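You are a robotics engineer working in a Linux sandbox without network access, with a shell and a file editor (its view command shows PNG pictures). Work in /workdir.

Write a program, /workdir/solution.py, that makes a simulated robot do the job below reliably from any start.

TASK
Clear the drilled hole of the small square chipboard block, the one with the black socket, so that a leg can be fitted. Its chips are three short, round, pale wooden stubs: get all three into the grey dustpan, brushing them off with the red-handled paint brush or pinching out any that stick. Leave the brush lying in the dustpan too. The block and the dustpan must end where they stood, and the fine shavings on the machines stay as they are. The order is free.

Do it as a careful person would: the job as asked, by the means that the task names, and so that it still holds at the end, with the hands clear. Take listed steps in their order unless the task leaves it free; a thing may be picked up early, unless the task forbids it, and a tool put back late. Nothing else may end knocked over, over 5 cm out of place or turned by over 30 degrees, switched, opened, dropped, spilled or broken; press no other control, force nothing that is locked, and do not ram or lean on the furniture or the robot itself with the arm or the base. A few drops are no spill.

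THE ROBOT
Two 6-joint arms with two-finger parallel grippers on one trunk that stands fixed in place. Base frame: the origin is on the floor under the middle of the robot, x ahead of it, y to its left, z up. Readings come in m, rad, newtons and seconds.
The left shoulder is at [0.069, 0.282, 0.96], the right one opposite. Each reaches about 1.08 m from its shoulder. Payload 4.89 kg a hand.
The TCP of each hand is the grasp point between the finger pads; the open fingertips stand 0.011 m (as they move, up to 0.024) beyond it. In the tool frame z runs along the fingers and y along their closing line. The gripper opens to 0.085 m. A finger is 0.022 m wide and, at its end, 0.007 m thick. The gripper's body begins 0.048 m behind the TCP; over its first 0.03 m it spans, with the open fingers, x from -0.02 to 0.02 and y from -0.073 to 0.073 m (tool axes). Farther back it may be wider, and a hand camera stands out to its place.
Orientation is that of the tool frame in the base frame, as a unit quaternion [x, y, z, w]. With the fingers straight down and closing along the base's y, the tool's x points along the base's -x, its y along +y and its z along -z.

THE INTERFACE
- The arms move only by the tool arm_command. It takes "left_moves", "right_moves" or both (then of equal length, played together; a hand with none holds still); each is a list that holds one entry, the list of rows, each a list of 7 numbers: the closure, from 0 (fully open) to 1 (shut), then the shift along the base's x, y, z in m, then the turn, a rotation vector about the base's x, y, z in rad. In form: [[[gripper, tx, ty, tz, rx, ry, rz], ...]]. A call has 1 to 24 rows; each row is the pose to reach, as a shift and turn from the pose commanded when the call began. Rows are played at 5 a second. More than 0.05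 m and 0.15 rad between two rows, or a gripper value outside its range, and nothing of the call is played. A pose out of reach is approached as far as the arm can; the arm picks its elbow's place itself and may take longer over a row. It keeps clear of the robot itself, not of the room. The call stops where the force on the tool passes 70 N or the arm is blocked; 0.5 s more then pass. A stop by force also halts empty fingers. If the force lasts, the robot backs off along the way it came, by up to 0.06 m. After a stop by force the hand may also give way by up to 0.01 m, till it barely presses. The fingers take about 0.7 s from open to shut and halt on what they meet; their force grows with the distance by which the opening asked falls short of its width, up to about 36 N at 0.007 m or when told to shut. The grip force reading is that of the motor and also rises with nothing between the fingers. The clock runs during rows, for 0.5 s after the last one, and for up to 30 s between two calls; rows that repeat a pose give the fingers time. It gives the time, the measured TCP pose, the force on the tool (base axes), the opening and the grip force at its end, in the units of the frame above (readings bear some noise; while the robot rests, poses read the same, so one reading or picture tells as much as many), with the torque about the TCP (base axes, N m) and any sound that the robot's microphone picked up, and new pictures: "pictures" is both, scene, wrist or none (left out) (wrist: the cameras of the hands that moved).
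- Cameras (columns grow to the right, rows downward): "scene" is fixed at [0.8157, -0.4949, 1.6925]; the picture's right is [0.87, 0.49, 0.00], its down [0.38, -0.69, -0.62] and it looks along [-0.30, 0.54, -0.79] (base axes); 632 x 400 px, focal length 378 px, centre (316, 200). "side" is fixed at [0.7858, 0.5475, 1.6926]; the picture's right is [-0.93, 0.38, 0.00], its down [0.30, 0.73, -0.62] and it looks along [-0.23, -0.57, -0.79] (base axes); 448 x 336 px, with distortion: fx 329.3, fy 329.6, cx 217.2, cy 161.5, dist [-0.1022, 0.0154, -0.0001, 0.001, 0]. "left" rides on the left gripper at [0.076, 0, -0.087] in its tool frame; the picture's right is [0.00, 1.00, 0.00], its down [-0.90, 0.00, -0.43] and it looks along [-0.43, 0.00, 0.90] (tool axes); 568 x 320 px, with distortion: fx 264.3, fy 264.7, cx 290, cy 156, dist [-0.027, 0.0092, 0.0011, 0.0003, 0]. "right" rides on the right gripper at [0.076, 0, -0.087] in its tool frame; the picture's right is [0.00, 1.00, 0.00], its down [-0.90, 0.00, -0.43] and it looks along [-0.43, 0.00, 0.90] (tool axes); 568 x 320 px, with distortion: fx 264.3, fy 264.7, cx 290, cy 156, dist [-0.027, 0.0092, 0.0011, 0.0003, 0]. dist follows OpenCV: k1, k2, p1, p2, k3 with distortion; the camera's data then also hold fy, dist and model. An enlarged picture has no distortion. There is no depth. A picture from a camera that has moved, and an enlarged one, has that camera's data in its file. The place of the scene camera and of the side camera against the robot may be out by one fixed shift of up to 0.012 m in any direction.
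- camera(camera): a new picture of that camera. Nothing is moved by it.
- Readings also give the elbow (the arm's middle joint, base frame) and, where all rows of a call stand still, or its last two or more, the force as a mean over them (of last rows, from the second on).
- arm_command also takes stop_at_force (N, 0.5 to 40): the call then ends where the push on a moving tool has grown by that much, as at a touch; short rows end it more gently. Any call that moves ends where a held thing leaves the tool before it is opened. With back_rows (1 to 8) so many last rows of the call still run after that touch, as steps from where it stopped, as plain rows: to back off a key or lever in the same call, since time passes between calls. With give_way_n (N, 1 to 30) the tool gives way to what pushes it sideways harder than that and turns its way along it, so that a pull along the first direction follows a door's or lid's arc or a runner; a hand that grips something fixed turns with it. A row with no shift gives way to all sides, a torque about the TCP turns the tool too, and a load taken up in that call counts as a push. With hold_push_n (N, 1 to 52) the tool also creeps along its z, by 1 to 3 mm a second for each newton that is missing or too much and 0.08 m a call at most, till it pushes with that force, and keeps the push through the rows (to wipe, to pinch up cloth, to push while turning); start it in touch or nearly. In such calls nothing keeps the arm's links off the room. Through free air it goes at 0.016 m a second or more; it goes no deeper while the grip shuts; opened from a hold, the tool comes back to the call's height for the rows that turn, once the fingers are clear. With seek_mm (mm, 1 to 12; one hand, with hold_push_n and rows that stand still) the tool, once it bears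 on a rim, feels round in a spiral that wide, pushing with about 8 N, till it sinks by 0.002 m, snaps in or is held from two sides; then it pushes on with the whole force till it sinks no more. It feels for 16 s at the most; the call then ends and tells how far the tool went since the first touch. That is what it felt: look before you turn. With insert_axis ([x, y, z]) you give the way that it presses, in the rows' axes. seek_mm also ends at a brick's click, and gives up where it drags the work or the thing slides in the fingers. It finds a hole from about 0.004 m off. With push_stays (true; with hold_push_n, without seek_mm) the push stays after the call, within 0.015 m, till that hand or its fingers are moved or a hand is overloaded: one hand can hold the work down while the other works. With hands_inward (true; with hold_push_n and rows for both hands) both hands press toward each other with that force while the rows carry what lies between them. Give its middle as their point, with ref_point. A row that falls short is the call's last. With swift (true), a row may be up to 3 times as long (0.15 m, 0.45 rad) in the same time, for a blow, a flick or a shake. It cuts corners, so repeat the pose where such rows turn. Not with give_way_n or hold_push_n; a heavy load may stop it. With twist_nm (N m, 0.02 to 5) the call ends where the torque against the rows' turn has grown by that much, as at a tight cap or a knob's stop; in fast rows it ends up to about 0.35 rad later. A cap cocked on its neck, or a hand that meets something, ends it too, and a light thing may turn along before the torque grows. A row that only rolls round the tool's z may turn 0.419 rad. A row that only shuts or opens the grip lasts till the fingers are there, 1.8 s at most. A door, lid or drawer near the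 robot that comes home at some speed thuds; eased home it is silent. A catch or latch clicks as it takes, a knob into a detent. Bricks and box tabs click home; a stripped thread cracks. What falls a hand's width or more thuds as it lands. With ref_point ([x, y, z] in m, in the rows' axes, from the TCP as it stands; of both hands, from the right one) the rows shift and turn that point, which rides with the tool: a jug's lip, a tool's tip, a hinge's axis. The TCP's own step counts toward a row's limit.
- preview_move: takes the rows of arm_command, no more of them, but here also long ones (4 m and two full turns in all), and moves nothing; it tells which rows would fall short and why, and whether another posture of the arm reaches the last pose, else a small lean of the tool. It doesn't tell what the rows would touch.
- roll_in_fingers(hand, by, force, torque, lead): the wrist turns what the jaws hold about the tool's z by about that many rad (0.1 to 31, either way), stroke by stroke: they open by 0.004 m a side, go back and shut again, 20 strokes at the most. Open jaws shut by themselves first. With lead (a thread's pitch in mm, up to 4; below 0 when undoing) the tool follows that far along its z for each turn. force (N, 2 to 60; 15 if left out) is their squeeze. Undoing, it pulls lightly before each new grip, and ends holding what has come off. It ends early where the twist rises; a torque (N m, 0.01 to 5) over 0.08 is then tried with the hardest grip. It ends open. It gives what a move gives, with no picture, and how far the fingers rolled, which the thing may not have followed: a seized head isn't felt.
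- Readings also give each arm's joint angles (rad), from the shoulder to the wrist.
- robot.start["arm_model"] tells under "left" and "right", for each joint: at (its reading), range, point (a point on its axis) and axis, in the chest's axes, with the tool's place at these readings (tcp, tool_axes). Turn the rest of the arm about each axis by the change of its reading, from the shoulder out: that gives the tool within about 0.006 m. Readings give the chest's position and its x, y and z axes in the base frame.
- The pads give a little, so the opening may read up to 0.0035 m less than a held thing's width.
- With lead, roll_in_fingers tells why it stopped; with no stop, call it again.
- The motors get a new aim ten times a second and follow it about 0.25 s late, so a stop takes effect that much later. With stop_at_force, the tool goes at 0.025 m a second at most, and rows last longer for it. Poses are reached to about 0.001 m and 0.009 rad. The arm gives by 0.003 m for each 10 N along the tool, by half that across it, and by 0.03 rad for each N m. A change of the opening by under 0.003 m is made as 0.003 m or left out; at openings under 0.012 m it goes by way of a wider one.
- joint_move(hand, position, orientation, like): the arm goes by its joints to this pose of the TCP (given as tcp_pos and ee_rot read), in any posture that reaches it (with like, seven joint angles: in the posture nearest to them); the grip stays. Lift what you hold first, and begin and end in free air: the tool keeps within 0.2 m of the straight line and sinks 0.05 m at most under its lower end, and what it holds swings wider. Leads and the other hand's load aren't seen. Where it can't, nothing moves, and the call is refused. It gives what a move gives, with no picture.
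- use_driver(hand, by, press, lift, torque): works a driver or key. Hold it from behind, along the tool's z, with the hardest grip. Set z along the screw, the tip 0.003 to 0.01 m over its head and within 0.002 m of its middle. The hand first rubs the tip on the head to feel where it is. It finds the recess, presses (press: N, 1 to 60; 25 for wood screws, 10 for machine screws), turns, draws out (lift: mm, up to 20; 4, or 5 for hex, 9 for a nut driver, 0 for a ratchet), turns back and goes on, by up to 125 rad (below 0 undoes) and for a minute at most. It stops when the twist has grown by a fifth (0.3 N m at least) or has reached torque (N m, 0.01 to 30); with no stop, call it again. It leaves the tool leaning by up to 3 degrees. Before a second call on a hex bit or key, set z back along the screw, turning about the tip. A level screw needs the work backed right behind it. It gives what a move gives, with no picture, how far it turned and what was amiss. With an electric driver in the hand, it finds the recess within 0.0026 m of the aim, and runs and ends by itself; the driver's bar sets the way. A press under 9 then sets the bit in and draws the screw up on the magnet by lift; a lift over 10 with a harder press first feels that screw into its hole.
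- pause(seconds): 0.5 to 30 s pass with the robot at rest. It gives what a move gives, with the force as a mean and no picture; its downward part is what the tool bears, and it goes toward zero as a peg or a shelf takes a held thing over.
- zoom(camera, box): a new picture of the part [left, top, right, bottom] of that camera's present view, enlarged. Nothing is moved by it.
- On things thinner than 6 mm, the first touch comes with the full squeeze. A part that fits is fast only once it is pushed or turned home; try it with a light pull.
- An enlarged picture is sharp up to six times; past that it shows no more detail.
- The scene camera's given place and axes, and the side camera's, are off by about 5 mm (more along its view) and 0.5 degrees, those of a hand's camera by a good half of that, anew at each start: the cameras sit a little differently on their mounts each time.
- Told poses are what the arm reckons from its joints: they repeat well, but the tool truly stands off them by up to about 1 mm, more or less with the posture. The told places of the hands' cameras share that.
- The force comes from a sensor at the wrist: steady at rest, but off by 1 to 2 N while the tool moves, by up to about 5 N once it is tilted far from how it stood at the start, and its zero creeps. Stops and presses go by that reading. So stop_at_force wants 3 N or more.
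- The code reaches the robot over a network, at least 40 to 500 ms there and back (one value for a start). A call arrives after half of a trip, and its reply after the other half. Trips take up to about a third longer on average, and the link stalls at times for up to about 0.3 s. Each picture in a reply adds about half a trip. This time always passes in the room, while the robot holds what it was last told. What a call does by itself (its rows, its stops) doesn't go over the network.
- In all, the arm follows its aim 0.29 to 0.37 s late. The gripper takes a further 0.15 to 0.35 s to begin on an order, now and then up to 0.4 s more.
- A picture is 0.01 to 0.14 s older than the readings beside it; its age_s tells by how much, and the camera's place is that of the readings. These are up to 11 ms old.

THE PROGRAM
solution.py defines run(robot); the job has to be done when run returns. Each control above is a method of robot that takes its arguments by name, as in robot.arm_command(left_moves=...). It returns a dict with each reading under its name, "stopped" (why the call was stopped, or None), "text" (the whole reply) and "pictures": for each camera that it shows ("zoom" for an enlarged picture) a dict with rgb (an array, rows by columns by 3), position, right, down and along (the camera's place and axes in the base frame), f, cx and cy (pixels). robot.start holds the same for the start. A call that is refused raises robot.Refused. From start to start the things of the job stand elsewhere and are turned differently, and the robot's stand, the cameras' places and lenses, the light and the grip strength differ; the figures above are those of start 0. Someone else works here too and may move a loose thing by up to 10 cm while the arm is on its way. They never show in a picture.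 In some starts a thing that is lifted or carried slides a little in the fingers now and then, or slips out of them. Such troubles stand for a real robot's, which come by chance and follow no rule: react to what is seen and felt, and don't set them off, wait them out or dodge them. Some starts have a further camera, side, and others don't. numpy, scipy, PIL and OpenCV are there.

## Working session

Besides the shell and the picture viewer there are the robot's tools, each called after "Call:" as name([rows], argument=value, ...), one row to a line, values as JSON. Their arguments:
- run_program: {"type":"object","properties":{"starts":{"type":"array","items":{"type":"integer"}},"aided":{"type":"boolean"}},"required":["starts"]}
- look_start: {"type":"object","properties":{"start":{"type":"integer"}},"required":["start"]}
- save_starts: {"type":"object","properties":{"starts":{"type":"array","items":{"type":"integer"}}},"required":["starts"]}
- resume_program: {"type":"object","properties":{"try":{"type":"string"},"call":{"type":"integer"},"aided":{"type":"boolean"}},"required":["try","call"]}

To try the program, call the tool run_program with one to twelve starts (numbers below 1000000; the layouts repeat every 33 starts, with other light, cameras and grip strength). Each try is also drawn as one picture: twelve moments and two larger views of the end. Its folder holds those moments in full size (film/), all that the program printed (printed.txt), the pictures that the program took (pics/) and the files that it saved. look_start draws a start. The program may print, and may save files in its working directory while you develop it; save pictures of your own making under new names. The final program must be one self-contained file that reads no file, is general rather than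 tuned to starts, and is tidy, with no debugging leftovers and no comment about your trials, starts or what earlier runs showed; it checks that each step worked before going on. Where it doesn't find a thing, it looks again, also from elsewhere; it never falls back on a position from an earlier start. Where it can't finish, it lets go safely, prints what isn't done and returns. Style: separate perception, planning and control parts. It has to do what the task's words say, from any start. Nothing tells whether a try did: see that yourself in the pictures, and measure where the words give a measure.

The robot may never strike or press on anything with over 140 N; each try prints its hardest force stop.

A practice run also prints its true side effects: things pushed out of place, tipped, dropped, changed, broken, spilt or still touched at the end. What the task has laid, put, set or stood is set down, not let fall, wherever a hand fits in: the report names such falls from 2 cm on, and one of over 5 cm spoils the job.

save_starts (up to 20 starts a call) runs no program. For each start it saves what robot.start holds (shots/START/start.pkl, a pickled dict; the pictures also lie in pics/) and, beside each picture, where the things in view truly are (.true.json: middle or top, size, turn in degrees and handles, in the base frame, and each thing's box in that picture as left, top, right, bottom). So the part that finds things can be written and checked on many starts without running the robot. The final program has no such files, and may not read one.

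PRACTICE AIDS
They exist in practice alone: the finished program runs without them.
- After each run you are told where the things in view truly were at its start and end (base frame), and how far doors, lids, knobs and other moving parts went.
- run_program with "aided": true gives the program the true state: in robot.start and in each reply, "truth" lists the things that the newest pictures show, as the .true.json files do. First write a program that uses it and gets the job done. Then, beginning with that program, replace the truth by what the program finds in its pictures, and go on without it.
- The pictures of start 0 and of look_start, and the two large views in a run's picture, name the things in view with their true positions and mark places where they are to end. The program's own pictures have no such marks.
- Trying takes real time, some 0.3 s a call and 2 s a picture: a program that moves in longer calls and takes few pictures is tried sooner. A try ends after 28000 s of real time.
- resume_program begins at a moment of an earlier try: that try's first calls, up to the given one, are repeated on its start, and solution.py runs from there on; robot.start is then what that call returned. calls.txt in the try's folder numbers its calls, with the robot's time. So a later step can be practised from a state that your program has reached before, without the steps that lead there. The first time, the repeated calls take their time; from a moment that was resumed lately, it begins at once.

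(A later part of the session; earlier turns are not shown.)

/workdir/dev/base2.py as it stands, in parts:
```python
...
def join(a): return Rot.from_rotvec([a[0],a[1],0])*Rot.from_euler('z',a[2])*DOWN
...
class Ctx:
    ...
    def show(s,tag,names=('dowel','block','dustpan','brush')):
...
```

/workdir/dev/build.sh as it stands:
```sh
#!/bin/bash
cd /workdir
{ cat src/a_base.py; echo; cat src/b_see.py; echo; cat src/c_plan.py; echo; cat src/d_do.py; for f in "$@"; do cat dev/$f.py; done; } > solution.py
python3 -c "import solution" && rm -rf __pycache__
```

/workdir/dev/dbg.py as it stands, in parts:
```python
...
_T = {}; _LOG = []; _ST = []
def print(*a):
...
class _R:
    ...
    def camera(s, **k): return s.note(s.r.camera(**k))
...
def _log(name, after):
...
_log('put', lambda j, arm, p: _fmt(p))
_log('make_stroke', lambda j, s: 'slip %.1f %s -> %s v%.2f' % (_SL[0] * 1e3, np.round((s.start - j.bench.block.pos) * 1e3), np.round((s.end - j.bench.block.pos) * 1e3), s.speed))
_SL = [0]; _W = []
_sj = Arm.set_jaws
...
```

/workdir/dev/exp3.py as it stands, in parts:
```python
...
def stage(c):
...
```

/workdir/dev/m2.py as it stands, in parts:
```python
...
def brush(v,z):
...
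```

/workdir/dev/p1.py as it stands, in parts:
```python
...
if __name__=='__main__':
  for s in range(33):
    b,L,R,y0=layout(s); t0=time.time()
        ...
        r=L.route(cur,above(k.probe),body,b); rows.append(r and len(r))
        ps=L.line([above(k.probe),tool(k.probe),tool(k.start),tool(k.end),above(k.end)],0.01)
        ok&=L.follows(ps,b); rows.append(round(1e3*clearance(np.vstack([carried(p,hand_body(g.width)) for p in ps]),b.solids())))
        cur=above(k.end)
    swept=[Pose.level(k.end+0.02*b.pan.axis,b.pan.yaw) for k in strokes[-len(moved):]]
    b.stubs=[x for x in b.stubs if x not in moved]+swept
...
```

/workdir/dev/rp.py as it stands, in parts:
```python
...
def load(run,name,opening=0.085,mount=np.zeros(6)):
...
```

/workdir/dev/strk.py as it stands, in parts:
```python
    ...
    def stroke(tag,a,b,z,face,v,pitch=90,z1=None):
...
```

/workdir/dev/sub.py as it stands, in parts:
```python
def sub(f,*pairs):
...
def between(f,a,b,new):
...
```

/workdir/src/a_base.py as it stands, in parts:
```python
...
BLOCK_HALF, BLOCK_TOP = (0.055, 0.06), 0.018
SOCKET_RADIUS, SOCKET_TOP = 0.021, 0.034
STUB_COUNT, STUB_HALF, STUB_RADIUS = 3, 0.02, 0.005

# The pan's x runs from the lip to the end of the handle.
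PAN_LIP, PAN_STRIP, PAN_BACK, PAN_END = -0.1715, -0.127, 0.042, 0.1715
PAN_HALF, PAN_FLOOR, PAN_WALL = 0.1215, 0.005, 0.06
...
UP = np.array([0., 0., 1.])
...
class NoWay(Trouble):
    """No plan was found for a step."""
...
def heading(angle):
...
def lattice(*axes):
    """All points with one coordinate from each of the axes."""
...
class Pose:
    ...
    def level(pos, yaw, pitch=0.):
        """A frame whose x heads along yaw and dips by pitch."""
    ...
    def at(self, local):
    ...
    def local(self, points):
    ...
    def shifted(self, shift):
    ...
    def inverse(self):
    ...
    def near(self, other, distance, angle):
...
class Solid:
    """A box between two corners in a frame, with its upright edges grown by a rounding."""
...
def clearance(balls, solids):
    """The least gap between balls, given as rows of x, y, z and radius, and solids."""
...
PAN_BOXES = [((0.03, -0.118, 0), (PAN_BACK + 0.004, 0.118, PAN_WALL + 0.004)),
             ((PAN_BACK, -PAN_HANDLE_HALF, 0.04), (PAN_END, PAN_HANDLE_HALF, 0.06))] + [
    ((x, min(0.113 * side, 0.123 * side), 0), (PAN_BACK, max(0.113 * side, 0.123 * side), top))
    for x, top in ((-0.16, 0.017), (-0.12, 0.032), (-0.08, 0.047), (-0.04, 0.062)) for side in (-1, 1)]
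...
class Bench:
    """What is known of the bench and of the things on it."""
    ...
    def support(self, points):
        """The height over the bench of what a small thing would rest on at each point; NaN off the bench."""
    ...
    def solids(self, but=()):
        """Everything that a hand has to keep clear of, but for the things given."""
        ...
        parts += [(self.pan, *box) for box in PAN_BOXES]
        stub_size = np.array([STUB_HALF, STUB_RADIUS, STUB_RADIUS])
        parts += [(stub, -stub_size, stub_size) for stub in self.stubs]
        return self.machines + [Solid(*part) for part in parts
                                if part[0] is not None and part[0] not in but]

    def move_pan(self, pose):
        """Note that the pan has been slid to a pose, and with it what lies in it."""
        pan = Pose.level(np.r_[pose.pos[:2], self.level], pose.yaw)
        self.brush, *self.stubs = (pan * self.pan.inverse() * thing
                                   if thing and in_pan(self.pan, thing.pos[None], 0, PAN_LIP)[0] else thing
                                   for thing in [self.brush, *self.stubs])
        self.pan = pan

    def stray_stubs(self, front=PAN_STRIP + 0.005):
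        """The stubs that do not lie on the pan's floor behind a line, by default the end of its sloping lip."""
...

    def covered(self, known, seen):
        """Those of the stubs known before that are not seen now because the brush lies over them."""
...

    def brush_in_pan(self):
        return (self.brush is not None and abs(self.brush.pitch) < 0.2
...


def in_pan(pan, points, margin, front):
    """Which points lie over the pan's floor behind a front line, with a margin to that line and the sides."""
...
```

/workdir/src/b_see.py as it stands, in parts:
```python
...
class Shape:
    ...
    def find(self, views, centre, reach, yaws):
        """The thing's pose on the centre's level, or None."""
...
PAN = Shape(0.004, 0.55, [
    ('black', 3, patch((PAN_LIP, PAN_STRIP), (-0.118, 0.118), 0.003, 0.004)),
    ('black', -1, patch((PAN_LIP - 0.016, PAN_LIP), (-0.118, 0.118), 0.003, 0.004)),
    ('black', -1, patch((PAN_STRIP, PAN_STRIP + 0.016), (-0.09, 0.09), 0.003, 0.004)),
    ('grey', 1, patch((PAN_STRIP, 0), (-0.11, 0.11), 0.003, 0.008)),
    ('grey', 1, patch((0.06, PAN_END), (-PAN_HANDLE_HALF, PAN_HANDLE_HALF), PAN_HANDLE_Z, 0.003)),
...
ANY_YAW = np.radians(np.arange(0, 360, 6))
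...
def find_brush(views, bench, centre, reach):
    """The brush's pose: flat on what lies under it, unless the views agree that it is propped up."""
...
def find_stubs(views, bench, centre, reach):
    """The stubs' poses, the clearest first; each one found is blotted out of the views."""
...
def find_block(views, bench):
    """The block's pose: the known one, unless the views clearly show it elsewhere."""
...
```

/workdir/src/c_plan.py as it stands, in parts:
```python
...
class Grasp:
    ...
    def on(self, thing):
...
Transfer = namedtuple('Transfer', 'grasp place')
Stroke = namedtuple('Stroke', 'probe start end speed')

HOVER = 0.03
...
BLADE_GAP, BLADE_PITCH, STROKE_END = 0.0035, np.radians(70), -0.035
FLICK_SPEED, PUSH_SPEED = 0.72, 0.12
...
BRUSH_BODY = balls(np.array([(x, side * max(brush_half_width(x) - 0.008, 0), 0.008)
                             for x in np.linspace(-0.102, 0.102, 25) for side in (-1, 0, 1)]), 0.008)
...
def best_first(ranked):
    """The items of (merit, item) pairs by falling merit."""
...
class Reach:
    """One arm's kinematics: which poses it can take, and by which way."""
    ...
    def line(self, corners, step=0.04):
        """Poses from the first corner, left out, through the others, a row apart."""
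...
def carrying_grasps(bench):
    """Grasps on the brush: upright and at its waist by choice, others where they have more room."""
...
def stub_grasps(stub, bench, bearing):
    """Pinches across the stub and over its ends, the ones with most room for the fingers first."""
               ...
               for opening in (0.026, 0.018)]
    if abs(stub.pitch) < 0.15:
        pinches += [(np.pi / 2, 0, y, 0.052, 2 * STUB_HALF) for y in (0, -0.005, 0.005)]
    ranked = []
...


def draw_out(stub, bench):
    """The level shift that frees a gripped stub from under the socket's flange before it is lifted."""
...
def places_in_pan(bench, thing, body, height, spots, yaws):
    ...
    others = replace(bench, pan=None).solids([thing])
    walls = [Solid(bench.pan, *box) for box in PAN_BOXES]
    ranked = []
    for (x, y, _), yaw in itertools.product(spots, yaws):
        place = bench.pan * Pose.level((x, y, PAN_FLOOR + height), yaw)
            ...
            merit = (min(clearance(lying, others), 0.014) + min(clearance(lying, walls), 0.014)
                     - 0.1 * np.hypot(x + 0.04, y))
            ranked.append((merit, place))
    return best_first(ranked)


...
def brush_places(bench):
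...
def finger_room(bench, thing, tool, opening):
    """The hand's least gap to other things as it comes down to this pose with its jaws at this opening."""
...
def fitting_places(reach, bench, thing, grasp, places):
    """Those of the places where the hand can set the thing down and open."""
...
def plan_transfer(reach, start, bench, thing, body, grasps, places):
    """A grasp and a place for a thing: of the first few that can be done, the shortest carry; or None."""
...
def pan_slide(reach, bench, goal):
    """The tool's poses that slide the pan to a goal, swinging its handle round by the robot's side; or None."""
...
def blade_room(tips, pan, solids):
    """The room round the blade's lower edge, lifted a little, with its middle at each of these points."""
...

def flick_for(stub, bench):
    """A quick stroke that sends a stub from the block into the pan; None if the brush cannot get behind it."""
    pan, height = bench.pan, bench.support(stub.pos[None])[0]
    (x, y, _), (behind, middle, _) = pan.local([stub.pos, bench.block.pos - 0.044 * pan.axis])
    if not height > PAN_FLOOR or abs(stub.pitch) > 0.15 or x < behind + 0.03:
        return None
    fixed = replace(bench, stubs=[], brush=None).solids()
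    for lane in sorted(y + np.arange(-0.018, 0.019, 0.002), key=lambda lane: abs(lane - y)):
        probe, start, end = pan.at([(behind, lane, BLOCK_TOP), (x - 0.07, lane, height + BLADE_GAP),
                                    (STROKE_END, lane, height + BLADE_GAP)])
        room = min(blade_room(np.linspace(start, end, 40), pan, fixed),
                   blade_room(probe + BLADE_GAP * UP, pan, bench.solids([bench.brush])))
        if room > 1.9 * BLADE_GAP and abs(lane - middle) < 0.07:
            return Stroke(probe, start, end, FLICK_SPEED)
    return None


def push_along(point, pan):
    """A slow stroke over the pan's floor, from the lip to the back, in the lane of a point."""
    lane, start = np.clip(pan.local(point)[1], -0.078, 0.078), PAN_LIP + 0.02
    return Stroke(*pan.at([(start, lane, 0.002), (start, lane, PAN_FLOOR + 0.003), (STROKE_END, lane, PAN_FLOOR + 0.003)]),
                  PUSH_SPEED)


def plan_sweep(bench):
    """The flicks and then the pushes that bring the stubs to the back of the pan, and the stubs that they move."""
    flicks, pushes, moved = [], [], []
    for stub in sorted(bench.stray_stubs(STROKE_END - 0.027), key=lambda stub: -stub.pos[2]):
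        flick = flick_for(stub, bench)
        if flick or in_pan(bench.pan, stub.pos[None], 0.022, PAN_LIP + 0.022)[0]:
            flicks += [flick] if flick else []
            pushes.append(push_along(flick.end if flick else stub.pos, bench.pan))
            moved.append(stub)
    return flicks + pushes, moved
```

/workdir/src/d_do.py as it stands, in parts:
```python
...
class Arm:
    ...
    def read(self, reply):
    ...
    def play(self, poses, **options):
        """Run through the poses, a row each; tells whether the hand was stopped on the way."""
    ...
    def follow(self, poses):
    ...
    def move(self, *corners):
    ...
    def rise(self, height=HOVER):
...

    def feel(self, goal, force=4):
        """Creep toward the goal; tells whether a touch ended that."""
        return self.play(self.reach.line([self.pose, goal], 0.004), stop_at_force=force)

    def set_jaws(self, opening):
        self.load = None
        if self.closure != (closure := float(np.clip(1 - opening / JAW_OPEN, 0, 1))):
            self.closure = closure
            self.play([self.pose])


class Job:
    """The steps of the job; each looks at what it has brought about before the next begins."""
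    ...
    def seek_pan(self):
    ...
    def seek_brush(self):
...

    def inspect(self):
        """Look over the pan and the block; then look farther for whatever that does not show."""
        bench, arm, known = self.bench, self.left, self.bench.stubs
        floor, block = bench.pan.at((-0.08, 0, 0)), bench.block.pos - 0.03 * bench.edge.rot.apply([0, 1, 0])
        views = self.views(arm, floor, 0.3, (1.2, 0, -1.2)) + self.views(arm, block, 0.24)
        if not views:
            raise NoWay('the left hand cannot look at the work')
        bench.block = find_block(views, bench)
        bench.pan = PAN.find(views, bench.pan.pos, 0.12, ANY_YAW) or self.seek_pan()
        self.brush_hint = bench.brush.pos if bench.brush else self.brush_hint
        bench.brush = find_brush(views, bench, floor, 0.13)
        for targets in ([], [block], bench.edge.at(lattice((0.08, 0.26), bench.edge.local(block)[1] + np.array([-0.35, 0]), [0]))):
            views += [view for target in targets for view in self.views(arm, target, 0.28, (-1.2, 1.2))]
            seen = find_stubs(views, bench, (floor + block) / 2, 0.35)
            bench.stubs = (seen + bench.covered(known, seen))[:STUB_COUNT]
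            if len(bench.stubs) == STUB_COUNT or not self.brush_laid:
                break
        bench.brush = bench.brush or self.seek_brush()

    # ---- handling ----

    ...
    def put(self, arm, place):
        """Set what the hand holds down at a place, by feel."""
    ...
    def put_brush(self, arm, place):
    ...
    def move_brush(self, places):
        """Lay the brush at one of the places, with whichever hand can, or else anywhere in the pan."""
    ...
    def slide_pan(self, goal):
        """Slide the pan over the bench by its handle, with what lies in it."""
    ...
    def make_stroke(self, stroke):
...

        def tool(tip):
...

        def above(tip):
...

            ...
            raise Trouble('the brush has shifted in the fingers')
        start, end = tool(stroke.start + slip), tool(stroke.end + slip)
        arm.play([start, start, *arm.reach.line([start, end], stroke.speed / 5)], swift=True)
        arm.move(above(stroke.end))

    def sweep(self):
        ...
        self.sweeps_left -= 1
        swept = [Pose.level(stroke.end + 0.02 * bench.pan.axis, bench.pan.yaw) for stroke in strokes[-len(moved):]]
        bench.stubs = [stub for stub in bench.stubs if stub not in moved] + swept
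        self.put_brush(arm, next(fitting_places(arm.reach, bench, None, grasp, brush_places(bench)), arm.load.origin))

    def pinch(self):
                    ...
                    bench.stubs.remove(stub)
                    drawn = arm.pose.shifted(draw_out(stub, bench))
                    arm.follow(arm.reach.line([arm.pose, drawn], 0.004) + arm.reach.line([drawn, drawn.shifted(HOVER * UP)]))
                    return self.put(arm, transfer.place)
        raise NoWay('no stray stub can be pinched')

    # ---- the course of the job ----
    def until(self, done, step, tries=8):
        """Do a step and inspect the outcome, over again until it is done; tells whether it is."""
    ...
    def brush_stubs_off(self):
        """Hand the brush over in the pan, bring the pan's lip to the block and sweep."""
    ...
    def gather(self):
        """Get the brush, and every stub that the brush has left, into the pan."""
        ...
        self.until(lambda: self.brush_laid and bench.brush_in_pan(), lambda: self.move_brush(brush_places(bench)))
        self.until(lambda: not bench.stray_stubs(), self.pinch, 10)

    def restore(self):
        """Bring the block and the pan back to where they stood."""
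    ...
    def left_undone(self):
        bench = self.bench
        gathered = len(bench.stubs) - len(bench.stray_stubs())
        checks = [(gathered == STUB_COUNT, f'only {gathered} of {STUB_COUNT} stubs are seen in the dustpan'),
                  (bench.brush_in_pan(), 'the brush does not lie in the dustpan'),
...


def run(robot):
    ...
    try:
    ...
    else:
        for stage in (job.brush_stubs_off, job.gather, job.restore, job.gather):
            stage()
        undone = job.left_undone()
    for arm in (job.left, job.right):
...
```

```bash
cd /workdir && cat dev/sub.py && python3 - <<'EOF'
import sys; sys.path.insert(0,'dev')
from sub import *
between('src/a_base.py',"    def covered(self","    def brush_in_pan",'''    def stubs_gathered(self):
        return len(self.stubs) - len(self.stray_stubs())

''')
sub('src/a_base.py',('''    def move_pan(self, pose):
        """Note that the pan has been slid to a pose, and with it what lies in it."""
        pan = Pose.level(np.r_[pose.pos[:2], self.level], pose.yaw)
        self.brush, *self.stubs = (pan * self.pan.inverse() * thing
                                   if thing and in_pan(self.pan, thing.pos[None], 0, PAN_LIP)[0] else thing
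                                   for thing in [self.brush, *self.stubs])
        self.pan = pan
''','''    def move_pan(self, pose):
        """Note that the pan has been slid to a pose, and with it what lies in it."""
        pan = Pose.level(np.r_[pose.pos[:2], self.level], pose.yaw)
        self.brush, *self.stubs = (pan * self.pan.inverse() * thing
                                   if thing and in_pan(self.pan, thing.pos[None], 0, PAN_LIP)[0] else thing
                                   for thing in [self.brush, *self.stubs])
        self.pan = pan
        return self
'''))
s=open('src/c_plan.py').read()
i=s.index("def flick_for(")
s=s[:i]+'''def flick_for(stub, bench):
    """A quick stroke that sends a stub from the block into the pan; None if the brush cannot get behind it."""
    pan, height = bench.pan, bench.support(stub.pos[None])[0]
    (x, y, _), (behind, middle, _) = pan.local([stub.pos, bench.block.pos - 0.044 * pan.axis])
    if not height > PAN_FLOOR or abs(stub.pitch) > 0.15 or x < behind + 0.03:
        return None
    fixed = replace(bench, stubs=[], brush=None).solids()
    lanes = sorted(y + np.arange(-0.018, 0.019, 0.002), key=lambda lane: abs(lane - y))
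    for lane, run_up in itertools.product(lanes, (0.1, 0.085, 0.07, 0.055)):
        probe, *path = pan.at([(behind, lane, BLOCK_TOP), (x - run_up, lane, height + BLADE_GAP),
                               (STROKE_END, lane, height + BLADE_GAP)])
        room = min(blade_room(np.linspace(*path, 40), pan, fixed),
                   blade_room(probe + BLADE_GAP * UP, pan, bench.solids([bench.brush])))
        if room > 1.9 * BLADE_GAP and abs(lane - middle) < 0.07:
            return Stroke(probe, path, FLICK_SPEED)
    return None


def push_along(point, pan):
    """A slow stroke up the pan's lip and over its floor to the back, in the lane of a point."""
    lane, start = np.clip(pan.local(point)[1], -0.078, 0.078), PAN_LIP + 0.006
    path = pan.at([(start, lane, 0.001), (PAN_STRIP, lane, PAN_FLOOR), (STROKE_END, lane, PAN_FLOOR)])
    return Stroke(path[0], path + BLADE_GAP * UP, PUSH_SPEED)


def plan_sweep(bench):
    """The flicks and then the pushes that bring the stubs to the back of the pan, and the stubs that they move."""
    flicks, pushes, moved = [], [], []
    for stub in sorted(bench.stray_stubs(STROKE_END - 0.027), key=lambda stub: -stub.pos[2]):
        flick = flick_for(stub, bench)
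        if flick or in_pan(bench.pan, stub.pos[None], 0.022, PAN_LIP + 0.012)[0]:
            flicks += [flick] if flick else []
            pushes.append(push_along(flick.path[-1] if flick else stub.pos, bench.pan))
            moved.append(stub)
    return flicks + pushes, moved


def pinch_room(bench):
    """The most room that the fingers have at any of the stray stubs."""
    return max((finger_room(bench, stub, grasp.on(stub), grasp.opening)
                for stub in bench.stray_stubs() for grasp in stub_grasps(stub, bench, 0)[:5]), default=-1)


def other_brush_places(bench):
    """Places for the brush that bare what it now lies over and leave room to pinch a stray stub."""
    places = (place for place in brush_places(bench) if not place.near(bench.brush, 0.03, 0.6))
    return [place for place in itertools.islice(places, 24)
            if not bench.stray_stubs() or pinch_room(replace(bench, brush=place)) > 0.004]


def pan_aside(reach, bench):
    """A pose close by that the pan can be slid to and that leaves room to pinch a stray stub, or None."""
    ranked = []
    for direction in np.radians(np.arange(0, 360, 45)):
        goal = bench.pan.shifted(0.045 * heading(bench.pan.yaw + direction))
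        room = pinch_room(replace(bench).move_pan(goal))
        if room > 0.004 and bench.edge.local(goal.pos)[0] > 0.06 and pan_slide(reach, bench, goal):
            ranked.append((room, goal))
    return next(iter(best_first(ranked)), None)
'''
open('src/c_plan.py','w').write(s)
sub('src/c_plan.py',("Stroke = namedtuple('Stroke', 'probe start end speed')","Stroke = namedtuple('Stroke', 'probe path speed')"),
('''    walls = [Solid(bench.pan, *box) for box in PAN_BOXES]
    ranked = []
''','''    strays = [Solid(stub, -STUB_SIZE, STUB_SIZE) for stub in bench.stray_stubs() if stub is not thing]
    walls = [Solid(bench.pan, *box) for box in PAN_BOXES]
    ranked = []
'''),
('''                     - 0.1 * np.hypot(x + 0.04, y))
''','''                     + 0.2 * min(clearance(lying, strays), 0.04) - 0.1 * np.hypot(x + 0.04, y))
'''))
sub('src/a_base.py',('''        stub_size = np.array([STUB_HALF, STUB_RADIUS, STUB_RADIUS])
        parts += [(stub, -stub_size, stub_size) for stub in self.stubs]
''','''        parts += [(stub, -STUB_SIZE, STUB_SIZE) for stub in self.stubs]
'''),('''STUB_COUNT, STUB_HALF, STUB_RADIUS = 3, 0.02, 0.005
''','''STUB_COUNT, STUB_HALF, STUB_RADIUS = 3, 0.02, 0.005
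STUB_SIZE = np.array([STUB_HALF, STUB_RADIUS, STUB_RADIUS])
'''))
f='src/d_do.py'
between(f,"    def feel(self","    def set_jaws",'''    def feel(self, goal, force=4):
        """Creep toward the goal; tells whether a touch ended that. A touch far short of it has to come twice."""
        def creep():
            return self.play(self.reach.line([self.pose, goal], 0.004), stop_at_force=force)

        touched = creep()
        if touched and np.linalg.norm(goal.pos - self.pose.pos) > 0.01:
            self.rise(0.003)
            touched = creep()
        return touched

''')
between(f,"    def inspect(self","    # ---- handling",'''    def inspect(self):
        """Look over the pan and the block; then look farther for whatever that does not show."""
        bench, arm = self.bench, self.left
        floor, block = bench.pan.at((-0.08, 0, 0)), bench.block.pos - 0.03 * bench.edge.rot.apply([0, 1, 0])
        views = self.views(arm, floor, 0.3, (1.2, 0, -1.2)) + self.views(arm, block, 0.24)
        if not views:
            raise NoWay('the left hand cannot look at the work')
        bench.block = find_block(views, bench)
        bench.pan = PAN.find(views, bench.pan.pos, 0.12, ANY_YAW) or self.seek_pan()
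        self.brush_hint = bench.brush.pos if bench.brush else self.brush_hint
        bench.brush = find_brush(views, bench, floor, 0.13)
        around = bench.edge.at(lattice((0.08, 0.28), bench.edge.local(block)[1] + np.array([-0.35, 0]), [0]))
        for targets in ([], [block], around):
            views += [view for target in targets for view in self.views(arm, target, 0.28, (-1.2, 1.2))]
            bench.stubs = find_stubs(views, bench, (floor + block) / 2, 0.35)
            if len(bench.stubs) == STUB_COUNT:
                break
        bench.brush = bench.brush or self.seek_brush()

''')
sub(f,('''        start, end = tool(stroke.start + slip), tool(stroke.end + slip)
        arm.play([start, start, *arm.reach.line([start, end], stroke.speed / 5)], swift=True)
        arm.move(above(stroke.end))
''','''        path = [tool(tip + slip) for tip in stroke.path]
        arm.play([path[0], path[0], *arm.reach.line(path, stroke.speed / 5)], swift=True)
        arm.move(above(stroke.path[-1]))
'''),
('''        swept = [Pose.level(stroke.end + 0.02 * bench.pan.axis, bench.pan.yaw) for stroke in strokes[-len(moved):]]
        bench.stubs = [stub for stub in bench.stubs if stub not in moved] + swept
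        self.put_brush(arm, next(fitting_places(arm.reach, bench, None, grasp, brush_places(bench)), arm.load.origin))
''','''        bench.stubs = [stub for stub in bench.stubs if stub not in moved] + [
            Pose.level(push.path[-1] + STUB_HALF * bench.pan.axis, bench.pan.yaw) for push in strokes[-len(moved):]]
        places = fitting_places(arm.reach, bench, None, grasp, brush_places(bench))
        self.put_brush(arm, next(places, arm.load.origin))
'''),
('''                    drawn = arm.pose.shifted(draw_out(stub, bench))
                    arm.follow(arm.reach.line([arm.pose, drawn], 0.004) + arm.reach.line([drawn, drawn.shifted(HOVER * UP)]))
                    return self.put(arm, transfer.place)
        raise NoWay('no stray stub can be pinched')
''','''                    arm.follow(arm.reach.line([arm.pose, arm.pose.shifted(draw_out(stub, bench))], 0.004))
                    arm.rise()
                    return self.put(arm, transfer.place)
        return self.make_room()

    def make_room(self):
        """Move the brush or the pan, whichever hides a stub or hems it in."""
        bench = self.bench
        if pinch_room(bench) < 0.004:
            if bench.brush and (places := other_brush_places(bench)):
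                return self.move_brush(places)
            if goal := pan_aside(self.left.reach, bench):
                return self.slide_pan(goal)
        raise NoWay('no stub can be pinched')
'''),
('''        self.until(lambda: not bench.stray_stubs(), self.pinch, 10)
''','''        self.until(lambda: bench.stubs_gathered() == STUB_COUNT, self.pinch)
'''),
('''        gathered = len(bench.stubs) - len(bench.stray_stubs())
''','''        gathered = bench.stubs_gathered()
'''),
('''        for stage in (job.brush_stubs_off, job.gather, job.restore, job.gather):
            stage()
''','''        job.brush_stubs_off()
        for _ in range(3):
            job.gather()
            job.restore()
'''))
sub('dev/dbg.py',("np.round((s.start - j.bench.block.pos) * 1e3), np.round((s.end - j.bench.block.pos) * 1e3), s.speed))","np.round((s.path[0] - j.bench.block.pos) * 1e3), np.round((s.path[-1] - j.bench.block.pos) * 1e3), s.speed) + _peek(j))"),
("_SL = [0]; _W = []","""def _peek(j):
    if not PEEK: return ''
    _T.pop('dowel', None); j.left.robot.camera(camera='scene')
    return ' T' + ''.join('(%.0f %.0f %.0f y%.0f)' % (*((np.array(t['centre']) - j.bench.block.pos) * 1e3), t['yaw']) for t in _T.get('dowel', []))
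PEEK = True
_log('make_room', lambda j: '')
_SL = [0]; _W = []"""))
sub('dev/p1.py',("tool(k.start),tool(k.end),above(k.end)]","*map(tool,k.path),above(k.path[-1])]"),("cur=above(k.end)","cur=above(k.path[-1])"),("k.end+0.02","k.path[-1]+0.02"))
EOF
dev/build.sh dbg && timeout 500 python3 dev/p1.py | cut -c1-150
```

```text
def sub(f,*pairs):
    f='/workdir/src/'+f; s=open(f).read()
    for a,b in pairs:
        assert s.count(a)==1,(f,a,s.count(a))
        s=s.replace(a,b)
    open(f,'w').write(s)
def between(f,a,b,new):
    f='/workdir/src/'+f; s=open(f).read(); assert s.count(a)==1,(a,s.count(a)); i=s.index(a); j=s.index(b,i) if b else len(s)
    open(f,'w').write(s[:i]+new+s[j:])
0 -0.1  True True True True 2 1 [39, 105, 3, 82] (array([-77.,  -0.,   5.]), -50) 32 0.8 0.2 1.1
1 0  True True True True 4 2 [39, 105, 7, 95, 4, 82, 4, 82] (array([-88.,  -0.,   5.]), -50) 29 0.8 0.2 1.4
2 -0.1  True True True True 4 2 [39, 105, 7, 95, 4, 82, 4, 82] (array([-77., -14.,   5.]), -40) 30 1.9 0.2 1.4
3 0  True True True True 4 2 [39, 105, 7, 95, 4, 82, 4, 82] (array([-88.,  -0.,   5.]), -50) 26 1.2 0.2 1.0
4 -0.1  True True True True 4 2 [39, 105, 7, 95, 4, 82, 4, 82] (array([-88.,  -0.,   5.]), -50) 29 1.2 0.3 1.4
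5 -0.05  True True True True 4 2 [39, 105, 7, 95, 4, 82, 4, 82] (array([-77., -14.,   5.]), -40) 33 3.1 0.2 1.5
6 0  True True True True 4 2 [39, 105, 7, 95, 4, 82, 4, 82] (array([-88.,  -0.,   5.]), -50) 26 1.1 0.2 1.0
7 -0.05  True True True True 4 2 [39, 105, 7, 95, 4, 82, 4, 82] (array([-88.,  -0.,   5.]), -50) 29 1.4 0.2 1.4
8 -0.05  True True True True 4 2 [39, 105, 7, 95, 4, 82, 4, 82] (array([-88.,  -0.,   5.]), -50) 29 0.8 0.2 1.4
9 -0.05  True True True True 2 1 [39, 105, 3, 82] (array([-77., -14.,   5.]), -40) 31 0.8 0.2 1.4
10 -0.1  True True True True 4 2 [39, 105, 7, 95, 4, 82, 4, 82] (array([-88.,  -0.,   5.]), 60) 41 1.2 0.2 1.0
11 -0.05  True True True True 4 2 [39, 105, 7, 95, 4, 82, 4, 82] (array([-88.,  -0.,   5.]), -50) 32 1.3 0.2 1.4
12 -0.1  True True True True 4 2 [39, 105, 7, 95, 4, 82, 4, 82] (array([-88.,  -0.,   5.]), -50) 29 1.5 0.2 1.4
13 -0.05  True True True True 4 2 [39, 105, 7, 95, 4, 82, 4, 82] (array([-77., -14.,   5.]), -40) 33 3.0 0.2 1.4
14 -0.05  True True True True 4 2 [39, 105, 7, 95, 4, 82, 4, 82] (array([-77., -14.,   5.]), -40) 31 2.4 0.2 1.4
15 0  True True True True 4 2 [39, 105, 7, 95, 4, 82, 4, 82] (array([-77., -14.,   5.]), -40) 33 1.4 0.2 1.4
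16 -0.05  True True True True 4 2 [39, 105, 7, 95, 4, 82, 4, 82] (array([-77., -14.,   5.]), -40) 31 1.2 0.2 1.4
17 -0.05  True True True True 4 2 [39, 105, 7, 95, 4, 82, 4, 82] (array([-88.,  -0.,   5.]), -50) 32 2.6 0.2 1.4
18 -0.1  True True True True 4 2 [39, 105, 7, 95, 4, 82, 4, 82] (array([-88.,  -0.,   5.]), -50) 30 2.3 0.2 1.3
19 0  True True True True 4 2 [39, 105, 7, 95, 4, 82, 4, 82] (array([-88.,  -0.,   5.]), -50) 29 2.8 0.2 1.4
20 -0.05  True True True True 4 2 [39, 105, 7, 95, 4, 82, 4, 82] (array([-88.,  -0.,   5.]), -50) 26 2.1 0.2 0.9
21 -0.05  True True True True 4 2 [39, 105, 7, 95, 4, 82, 4, 82] (array([-77., -14.,   5.]), -40) 33 1.5 0.2 1.4
22 0  True True True True 4 2 [39, 105, 7, 95, 4, 82, 4, 82] (array([-88.,  -0.,   5.]), -50) 29 1.9 0.2 1.3
23 -0.05  True True True True 4 2 [39, 105, 7, 95, 4, 82, 4, 82] (array([-88.,  -0.,   5.]), -50) 26 1.5 0.2 0.9
24 -0.1  True True True True 2 1 [39, 105, 3, 82] (array([-77.,  -0.,   5.]), -50) 32 1.2 0.2 1.0
25 0  True True True True 4 2 [39, 105, 7, 95, 4, 82, 4, 82] (array([-88.,  -0.,   5.]), -50) 29 1.5 0.2 1.3
26 -0.05  True True True True 4 2 [39, 105, 7, 95, 4, 82, 4, 82] (array([-77., -14.,   5.]), -40) 33 0.8 0.2 1.4
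27 -0.1  True True True True 4 2 [39, 105, 7, 95, 4, 82, 4, 82] (array([-88.,  -0.,   5.]), -50) 30 1.2 0.2 1.3
28 0  True True True True 4 2 [39, 105, 7, 95, 4, 82, 4, 82] (array([-88.,  -0.,   5.]), -50) 26 1.1 0.2 0.9
29 -0.05  True True True True 4 2 [39, 105, 7, 95, 4, 82, 4, 82] (array([-77., -14.,   5.]), -40) 33 1.7 0.2 1.4
30 -0.05  True True True True 4 2 [39, 105, 7, 95, 4, 82, 4, 82] (array([-77., -14.,   5.]), -40) 33 1.2 0.2 1.4
31 0  True True True True 4 2 [39, 105, 7, 95, 4, 82, 4, 82] (array([-88.,  -0.,   5.]), -50) 29 1.8 0.2 1.3
32 0  True True True True 4 2 [39, 105, 7, 95, 4, 82, 4, 82] (array([-88.,  -0.,   5.]), -50) 29 1.2 0.2 1.3Traceback (most recent call last):
  File "<stdin>", line 3, in <module>
  File "/workdir/dev/sub.py", line 8, in between
    f='/workdir/src/'+f; s=open(f).read(); assert s.count(a)==1,(a,s.count(a)); i=s.index(a); j=s.index(b,i) if b else len(s)
                           ~~~~^^^
FileNotFoundError: [Errno 2] No such file or directory: '/workdir/src/src/a_base.py'
```

```bash
cd /workdir && sed -i "s#f='/workdir/src/'+f#f=f if '/' in f else '/workdir/src/'+f#" dev/sub.py && d=$(ls -td /tmp/bash_jobs.*/*/ | sed -n 2p); ls -la $d
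```

```text
total 116
drwxr-xr-x  8 agent agent  4096 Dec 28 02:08 .
drwxr-xr-x 22 root  root   4096 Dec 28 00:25 ..
drwxr-xr-x  2 agent agent  4096 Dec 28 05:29 dev
drwxr-xr-x  2 agent agent  4096 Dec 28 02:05 pics
drwxr-xr-x 50 agent agent  4096 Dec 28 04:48 runs
drwxr-xr-x 42 agent agent  4096 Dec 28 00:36 shots
-rw-r--r--  1 agent agent 76935 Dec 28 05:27 solution.py
drwxr-xr-x  2 agent agent  4096 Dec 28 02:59 src
drwxr-xr-x  3 agent agent  4096 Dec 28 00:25 start0
-rw-r--r--  1 agent agent   626 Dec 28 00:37 summ.py
-rw-r--r--  1 agent agent   966 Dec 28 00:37 summ2.py
```

```bash
cd /workdir && cat > /tmp/ed1.py <<'EOF'
import sys; sys.path.insert(0,'dev')
from sub import *
between('a_base.py',"    def covered(self","    def brush_in_pan",'''    def stubs_gathered(self):
        return len(self.stubs) - len(self.stray_stubs())

''')
sub('a_base.py',('''        self.pan = pan
''','''        self.pan = pan
        return self
'''),('''        stub_size = np.array([STUB_HALF, STUB_RADIUS, STUB_RADIUS])
        parts += [(stub, -stub_size, stub_size) for stub in self.stubs]
''','''        parts += [(stub, -STUB_SIZE, STUB_SIZE) for stub in self.stubs]
'''),('''STUB_COUNT, STUB_HALF, STUB_RADIUS = 3, 0.02, 0.005
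''','''STUB_COUNT, STUB_HALF, STUB_RADIUS = 3, 0.02, 0.005
STUB_SIZE = np.array([STUB_HALF, STUB_RADIUS, STUB_RADIUS])
'''))
between('c_plan.py',"def flick_for(",None,'''def flick_for(stub, bench):
    """A quick stroke that sends a stub from the block into the pan; None if the brush cannot get behind it."""
    pan, height = bench.pan, bench.support(stub.pos[None])[0]
    (x, y, _), (behind, middle, _) = pan.local([stub.pos, bench.block.pos - 0.044 * pan.axis])
    if not height > PAN_FLOOR or abs(stub.pitch) > 0.15 or x < behind + 0.03:
        return None
    fixed = replace(bench, stubs=[], brush=None).solids()
    lanes = sorted(y + np.arange(-0.018, 0.019, 0.002), key=lambda lane: abs(lane - y))
    for lane, run_up in itertools.product(lanes, (0.1, 0.085, 0.07, 0.055)):
        probe, *path = pan.at([(behind, lane, BLOCK_TOP), (x - run_up, lane, height + BLADE_GAP),
                               (STROKE_END, lane, height + BLADE_GAP)])
        room = min(blade_room(np.linspace(*path, 40), pan, fixed),
                   blade_room(probe + BLADE_GAP * UP, pan, bench.solids([bench.brush])))
        if room > 1.9 * BLADE_GAP and abs(lane - middle) < 0.07:
            return Stroke(probe, path, FLICK_SPEED)
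    return None


def push_along(point, pan):
    """A slow stroke up the pan's lip and over its floor to the back, in the lane of a point."""
    lane, start = np.clip(pan.local(point)[1], -0.078, 0.078), PAN_LIP + 0.006
    path = pan.at([(start, lane, 0.001), (PAN_STRIP, lane, PAN_FLOOR), (STROKE_END, lane, PAN_FLOOR)])
    return Stroke(path[0], path + BLADE_GAP * UP, PUSH_SPEED)


def plan_sweep(bench):
    """The flicks and then the pushes that bring the stubs to the back of the pan, and the stubs that they move."""
    flicks, pushes, moved = [], [], []
    for stub in sorted(bench.stray_stubs(STROKE_END - 0.027), key=lambda stub: -stub.pos[2]):
        flick = flick_for(stub, bench)
        if flick or in_pan(bench.pan, stub.pos[None], 0.022, PAN_LIP + 0.012)[0]:
            flicks += [flick] if flick else []
            pushes.append(push_along(flick.path[-1] if flick else stub.pos, bench.pan))
            moved.append(stub)
    return flicks + pushes, moved


def pinch_room(bench):
    """The most room that the fingers have at any of the stray stubs."""
    return max((finger_room(bench, stub, grasp.on(stub), grasp.opening)
                for stub in bench.stray_stubs() for grasp in stub_grasps(stub, bench, 0)[:5]), default=-1)


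def other_brush_places(bench):
    """Places for the brush that bare what it now lies over and leave room to pinch a stray stub."""
    places = (place for place in brush_places(bench) if not place.near(bench.brush, 0.03, 0.6))
    return [place for place in itertools.islice(places, 24)
            if not bench.stray_stubs() or pinch_room(replace(bench, brush=place)) > 0.004]


def pan_aside(reach, bench):
    """A pose close by that the pan can be slid to and that leaves room to pinch a stray stub, or None."""
    ranked = []
    for direction in np.radians(np.arange(0, 360, 45)):
        goal = bench.pan.shifted(0.045 * heading(bench.pan.yaw + direction))
        room = pinch_room(replace(bench).move_pan(goal))
        if room > 0.004 and bench.edge.local(goal.pos)[0] > 0.06 and pan_slide(reach, bench, goal):
            ranked.append((room, goal))
    return next(iter(best_first(ranked)), None)
''')
sub('c_plan.py',("Stroke = namedtuple('Stroke', 'probe start end speed')","Stroke = namedtuple('Stroke', 'probe path speed')"),
('''    walls = [Solid(bench.pan, *box) for box in PAN_BOXES]
    ranked = []
''','''    strays = [Solid(stub, -STUB_SIZE, STUB_SIZE) for stub in bench.stray_stubs() if stub is not thing]
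    walls = [Solid(bench.pan, *box) for box in PAN_BOXES]
    ranked = []
'''),
('''                     - 0.1 * np.hypot(x + 0.04, y))
''','''                     + 0.2 * min(clearance(lying, strays), 0.04) - 0.1 * np.hypot(x + 0.04, y))
'''))
f='d_do.py'
between(f,"    def feel(self","    def set_jaws",'''    def feel(self, goal, force=4):
        """Creep toward the goal; tells whether a touch ended that. A touch far short of it has to come twice."""
        def creep():
            return self.play(self.reach.line([self.pose, goal], 0.004), stop_at_force=force)

        touched = creep()
        if touched and np.linalg.norm(goal.pos - self.pose.pos) > 0.01:
            self.rise(0.003)
            touched = creep()
        return touched

''')
between(f,"    def inspect(self","    # ---- handling",'''    def inspect(self):
        """Look over the pan and the block; then look farther for whatever that does not show."""
        bench, arm = self.bench, self.left
        floor, block = bench.pan.at((-0.08, 0, 0)), bench.block.pos - 0.03 * bench.edge.rot.apply([0, 1, 0])
        views = self.views(arm, floor, 0.3, (1.2, 0, -1.2)) + self.views(arm, block, 0.24)
        if not views:
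            raise NoWay('the left hand cannot look at the work')
        bench.block = find_block(views, bench)
        bench.pan = PAN.find(views, bench.pan.pos, 0.12, ANY_YAW) or self.seek_pan()
        self.brush_hint = bench.brush.pos if bench.brush else self.brush_hint
        bench.brush = find_brush(views, bench, floor, 0.13)
        around = bench.edge.at(lattice((0.08, 0.28), bench.edge.local(block)[1] + np.array([-0.35, 0]), [0]))
        for targets in ([], [block], around):
            views += [view for target in targets for view in self.views(arm, target, 0.28, (-1.2, 1.2))]
            bench.stubs = find_stubs(views, bench, (floor + block) / 2, 0.35)
            if len(bench.stubs) == STUB_COUNT:
                break
        bench.brush = bench.brush or self.seek_brush()

''')
sub(f,('''        start, end = tool(stroke.start + slip), tool(stroke.end + slip)
        arm.play([start, start, *arm.reach.line([start, end], stroke.speed / 5)], swift=True)
        arm.move(above(stroke.end))
''','''        path = [tool(tip + slip) for tip in stroke.path]
        arm.play([path[0], path[0], *arm.reach.line(path, stroke.speed / 5)], swift=True)
        arm.move(above(stroke.path[-1]))
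'''),
('''        swept = [Pose.level(stroke.end + 0.02 * bench.pan.axis, bench.pan.yaw) for stroke in strokes[-len(moved):]]
        bench.stubs = [stub for stub in bench.stubs if stub not in moved] + swept
        self.put_brush(arm, next(fitting_places(arm.reach, bench, None, grasp, brush_places(bench)), arm.load.origin))
''','''        bench.stubs = [stub for stub in bench.stubs if stub not in moved] + [
            Pose.level(push.path[-1] + STUB_HALF * bench.pan.axis, bench.pan.yaw) for push in strokes[-len(moved):]]
        places = fitting_places(arm.reach, bench, None, grasp, brush_places(bench))
        self.put_brush(arm, next(places, arm.load.origin))
'''),
('''                    drawn = arm.pose.shifted(draw_out(stub, bench))
                    arm.follow(arm.reach.line([arm.pose, drawn], 0.004) + arm.reach.line([drawn, drawn.shifted(HOVER * UP)]))
                    return self.put(arm, transfer.place)
        raise NoWay('no stray stub can be pinched')
''','''                    arm.follow(arm.reach.line([arm.pose, arm.pose.shifted(draw_out(stub, bench))], 0.004))
                    arm.rise()
                    return self.put(arm, transfer.place)
        return self.make_room()

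    def make_room(self):
        """Move the brush or the pan, whichever hides a stub or hems it in."""
        bench = self.bench
        if pinch_room(bench) < 0.004:
            if bench.brush and (places := other_brush_places(bench)):
                return self.move_brush(places)
            if goal := pan_aside(self.left.reach, bench):
                return self.slide_pan(goal)
        raise NoWay('no stub can be pinched')
'''),
('''        self.until(lambda: not bench.stray_stubs(), self.pinch, 10)
''','''        self.until(lambda: bench.stubs_gathered() == STUB_COUNT, self.pinch)
'''),
('''        gathered = len(bench.stubs) - len(bench.stray_stubs())
''','''        gathered = bench.stubs_gathered()
'''),
('''        for stage in (job.brush_stubs_off, job.gather, job.restore, job.gather):
            stage()
''','''        job.brush_stubs_off()
        for _ in range(3):
            job.gather()
            job.restore()
'''))
sub('dev/dbg.py',("np.round((s.start - j.bench.block.pos) * 1e3), np.round((s.end - j.bench.block.pos) * 1e3), s.speed))","np.round((s.path[0] - j.bench.block.pos) * 1e3), np.round((s.path[-1] - j.bench.block.pos) * 1e3), s.speed) + _peek(j))"),
("_SL = [0]; _W = []","""def _peek(j):
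    if not PEEK: return ''
    _T.pop('dowel', None); j.left.robot.camera(camera='scene')
    return ' T' + ''.join('(%.0f %.0f %.0f y%.0f)' % (*((np.array(t['centre']) - j.bench.block.pos) * 1e3), t['yaw']) for t in _T.get('dowel', []))
PEEK = True
_log('make_room', lambda j: '')
_SL = [0]; _W = []"""))
sub('dev/p1.py',("tool(k.start),tool(k.end),above(k.end)]","*map(tool,k.path),above(k.path[-1])]"),("cur=above(k.end)","cur=above(k.path[-1])"),("k.end+0.02","k.path[-1]+0.02"))
EOF
python3 /tmp/ed1.py && dev/build.sh dbg && sed -i 's/for s in range(33):/for s in (0,2,9,10,24,30):/' dev/p1.py && timeout 500 python3 dev/p1.py | cut -c1-150
cat > dev/st.py <<'EOF'
import pickle,sys,time
exec(''.join(open('/workdir/src/'+f).read() for f in('a_base.py','b_see.py','c_plan.py')))
def P(p): return None if p is None else Pose(p[0],Rotation.from_quat(p[1]))
def state(run,n):
    d=pickle.load(open(f'/workdir/runs/{run}/states.pkl','rb')); s=[x for x in d['states'] if x['n']<=n][-1]
    b=Bench(s['level'],P(s['edge']),P(s['block']),P(s['pan']),P(s['brush']),[P(x) for x in s['stubs']],[Solid(P(f),l,h) for f,l,h in s['machines']])
    return b,Reach(d['start'],'left'),Reach(d['start'],'right'),s
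def fmt(p): return 'None' if p is None else '(%.0f %.0f %.0f y%.0f)'%(*(p.pos*1e3),np.degrees(p.yaw))
EOF
cat > /tmp/t.py <<'EOF'
exec(open('/workdir/dev/st.py').read())
for run,n,true in(('025_start0',155,None),('025_start2',146,None),('025_start0',211,(.801,.032,-106)),('025_start2',202,(.895,-.083,-90))):
    b,L,R,s=state(run,n)
    if true: b.stubs[2]=Pose.level((*true[:2],b.level+.005),np.radians(true[2]))
    t=time.time(); print(run,n,'room',pinch_room(b)); pl=other_brush_places(b); print(len(pl),[fmt(p) for p in pl[:4]],fmt(b.brush),time.time()-t)
    print('aside',fmt(pan_aside(L,b)),fmt(b.pan),time.time()-t)
    if pl:
        tr=plan_transfer(L,P(s['left']),b,b.brush,BRUSH_BODY,carrying_grasps(b),pl); print(tr and fmt(tr.place),time.time()-t)
EOF
python3 /tmp/t.py
```

```text
0 -0.1  True True True True 4 2 [39, 100, 7, 95, 4, 83, 4, 83] (array([-88.,  -0.,   5.]), -60) 28 0.8 0.2 1.1
2 -0.1  True True True True 4 2 [39, 105, 7, 95, 4, 83, 4, 83] (array([-77., -14.,   5.]), -40) 30 1.7 0.2 1.5
9 -0.05  True True True True 4 2 [39, 99, 7, 95, 4, 83, 4, 83] (array([-88.,  -0.,   5.]), 60) 41 0.7 0.2 1.1
10 -0.1  True True True True 4 2 [39, 100, 7, 95, 4, 83, 4, 83] (array([-88.,  -0.,   5.]), 60) 41 1.2 0.2 1.1
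24 -0.1  True True True True 4 2 [39, 99, 7, 95, 4, 83, 4, 83] (array([-88.,  -0.,   5.]), -60) 28 1.2 0.2 1.1
30 -0.05  True True True True 4 2 [39, 105, 7, 95, 4, 83, 4, 83] (array([-77., -14.,   5.]), -40) 33 1.2 0.2 1.6
025_start0 155 room -1
19 ['(696 144 906 y142)', '(696 133 906 y32)', '(695 155 906 y-38)', '(695 155 906 y132)'] (699 157 906 y-138) 1.464836835861206
aside (731 47 901 y-88) (698 78 901 y-88) 1.8270471096038818
(696 133 906 y32) 2.750915765762329
025_start2 146 room -1
16 ['(757 78 905 y39)', '(742 67 905 y39)', '(757 89 905 y29)', '(757 78 905 y29)'] (748 93 905 y-132) 2.3906869888305664
aside None (755 12 900 y-91) 2.9125092029571533
(757 78 905 y39) 3.8005363941192627
025_start0 211 room -1
0 [] (674 -36 906 y46) 1.3024654388427734
aside (638 13 901 y90) (670 45 901 y90) 1.5290992259979248
025_start2 202 room -1
0 [] (782 -107 905 y51) 1.286186933517456
aside None (768 -25 900 y89) 1.4744203090667725
```

```bash
cd /workdir && python3 - <<'EOF'
import sys; sys.path.insert(0,'dev')
from sub import *
sub('c_plan.py',("for y in (0, -0.005, 0.005)]","for y in (0, -0.005, 0.005, -0.009, 0.009)]"),("bench.edge.local(goal.pos)[0] > 0.06 and","bench.edge.local(goal.pos)[0] > 0.04 and"))
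EOF
python3 /tmp/t.py | grep aside; dev/build.sh dbg
```

```text
aside (731 47 901 y-88) (698 78 901 y-88) 2.1923859119415283
aside None (755 12 900 y-91) 3.102940320968628
aside (625 45 901 y90) (670 45 901 y90) 1.9067962169647217
aside (723 -24 900 y89) (768 -25 900 y89) 1.8515677452087402
```

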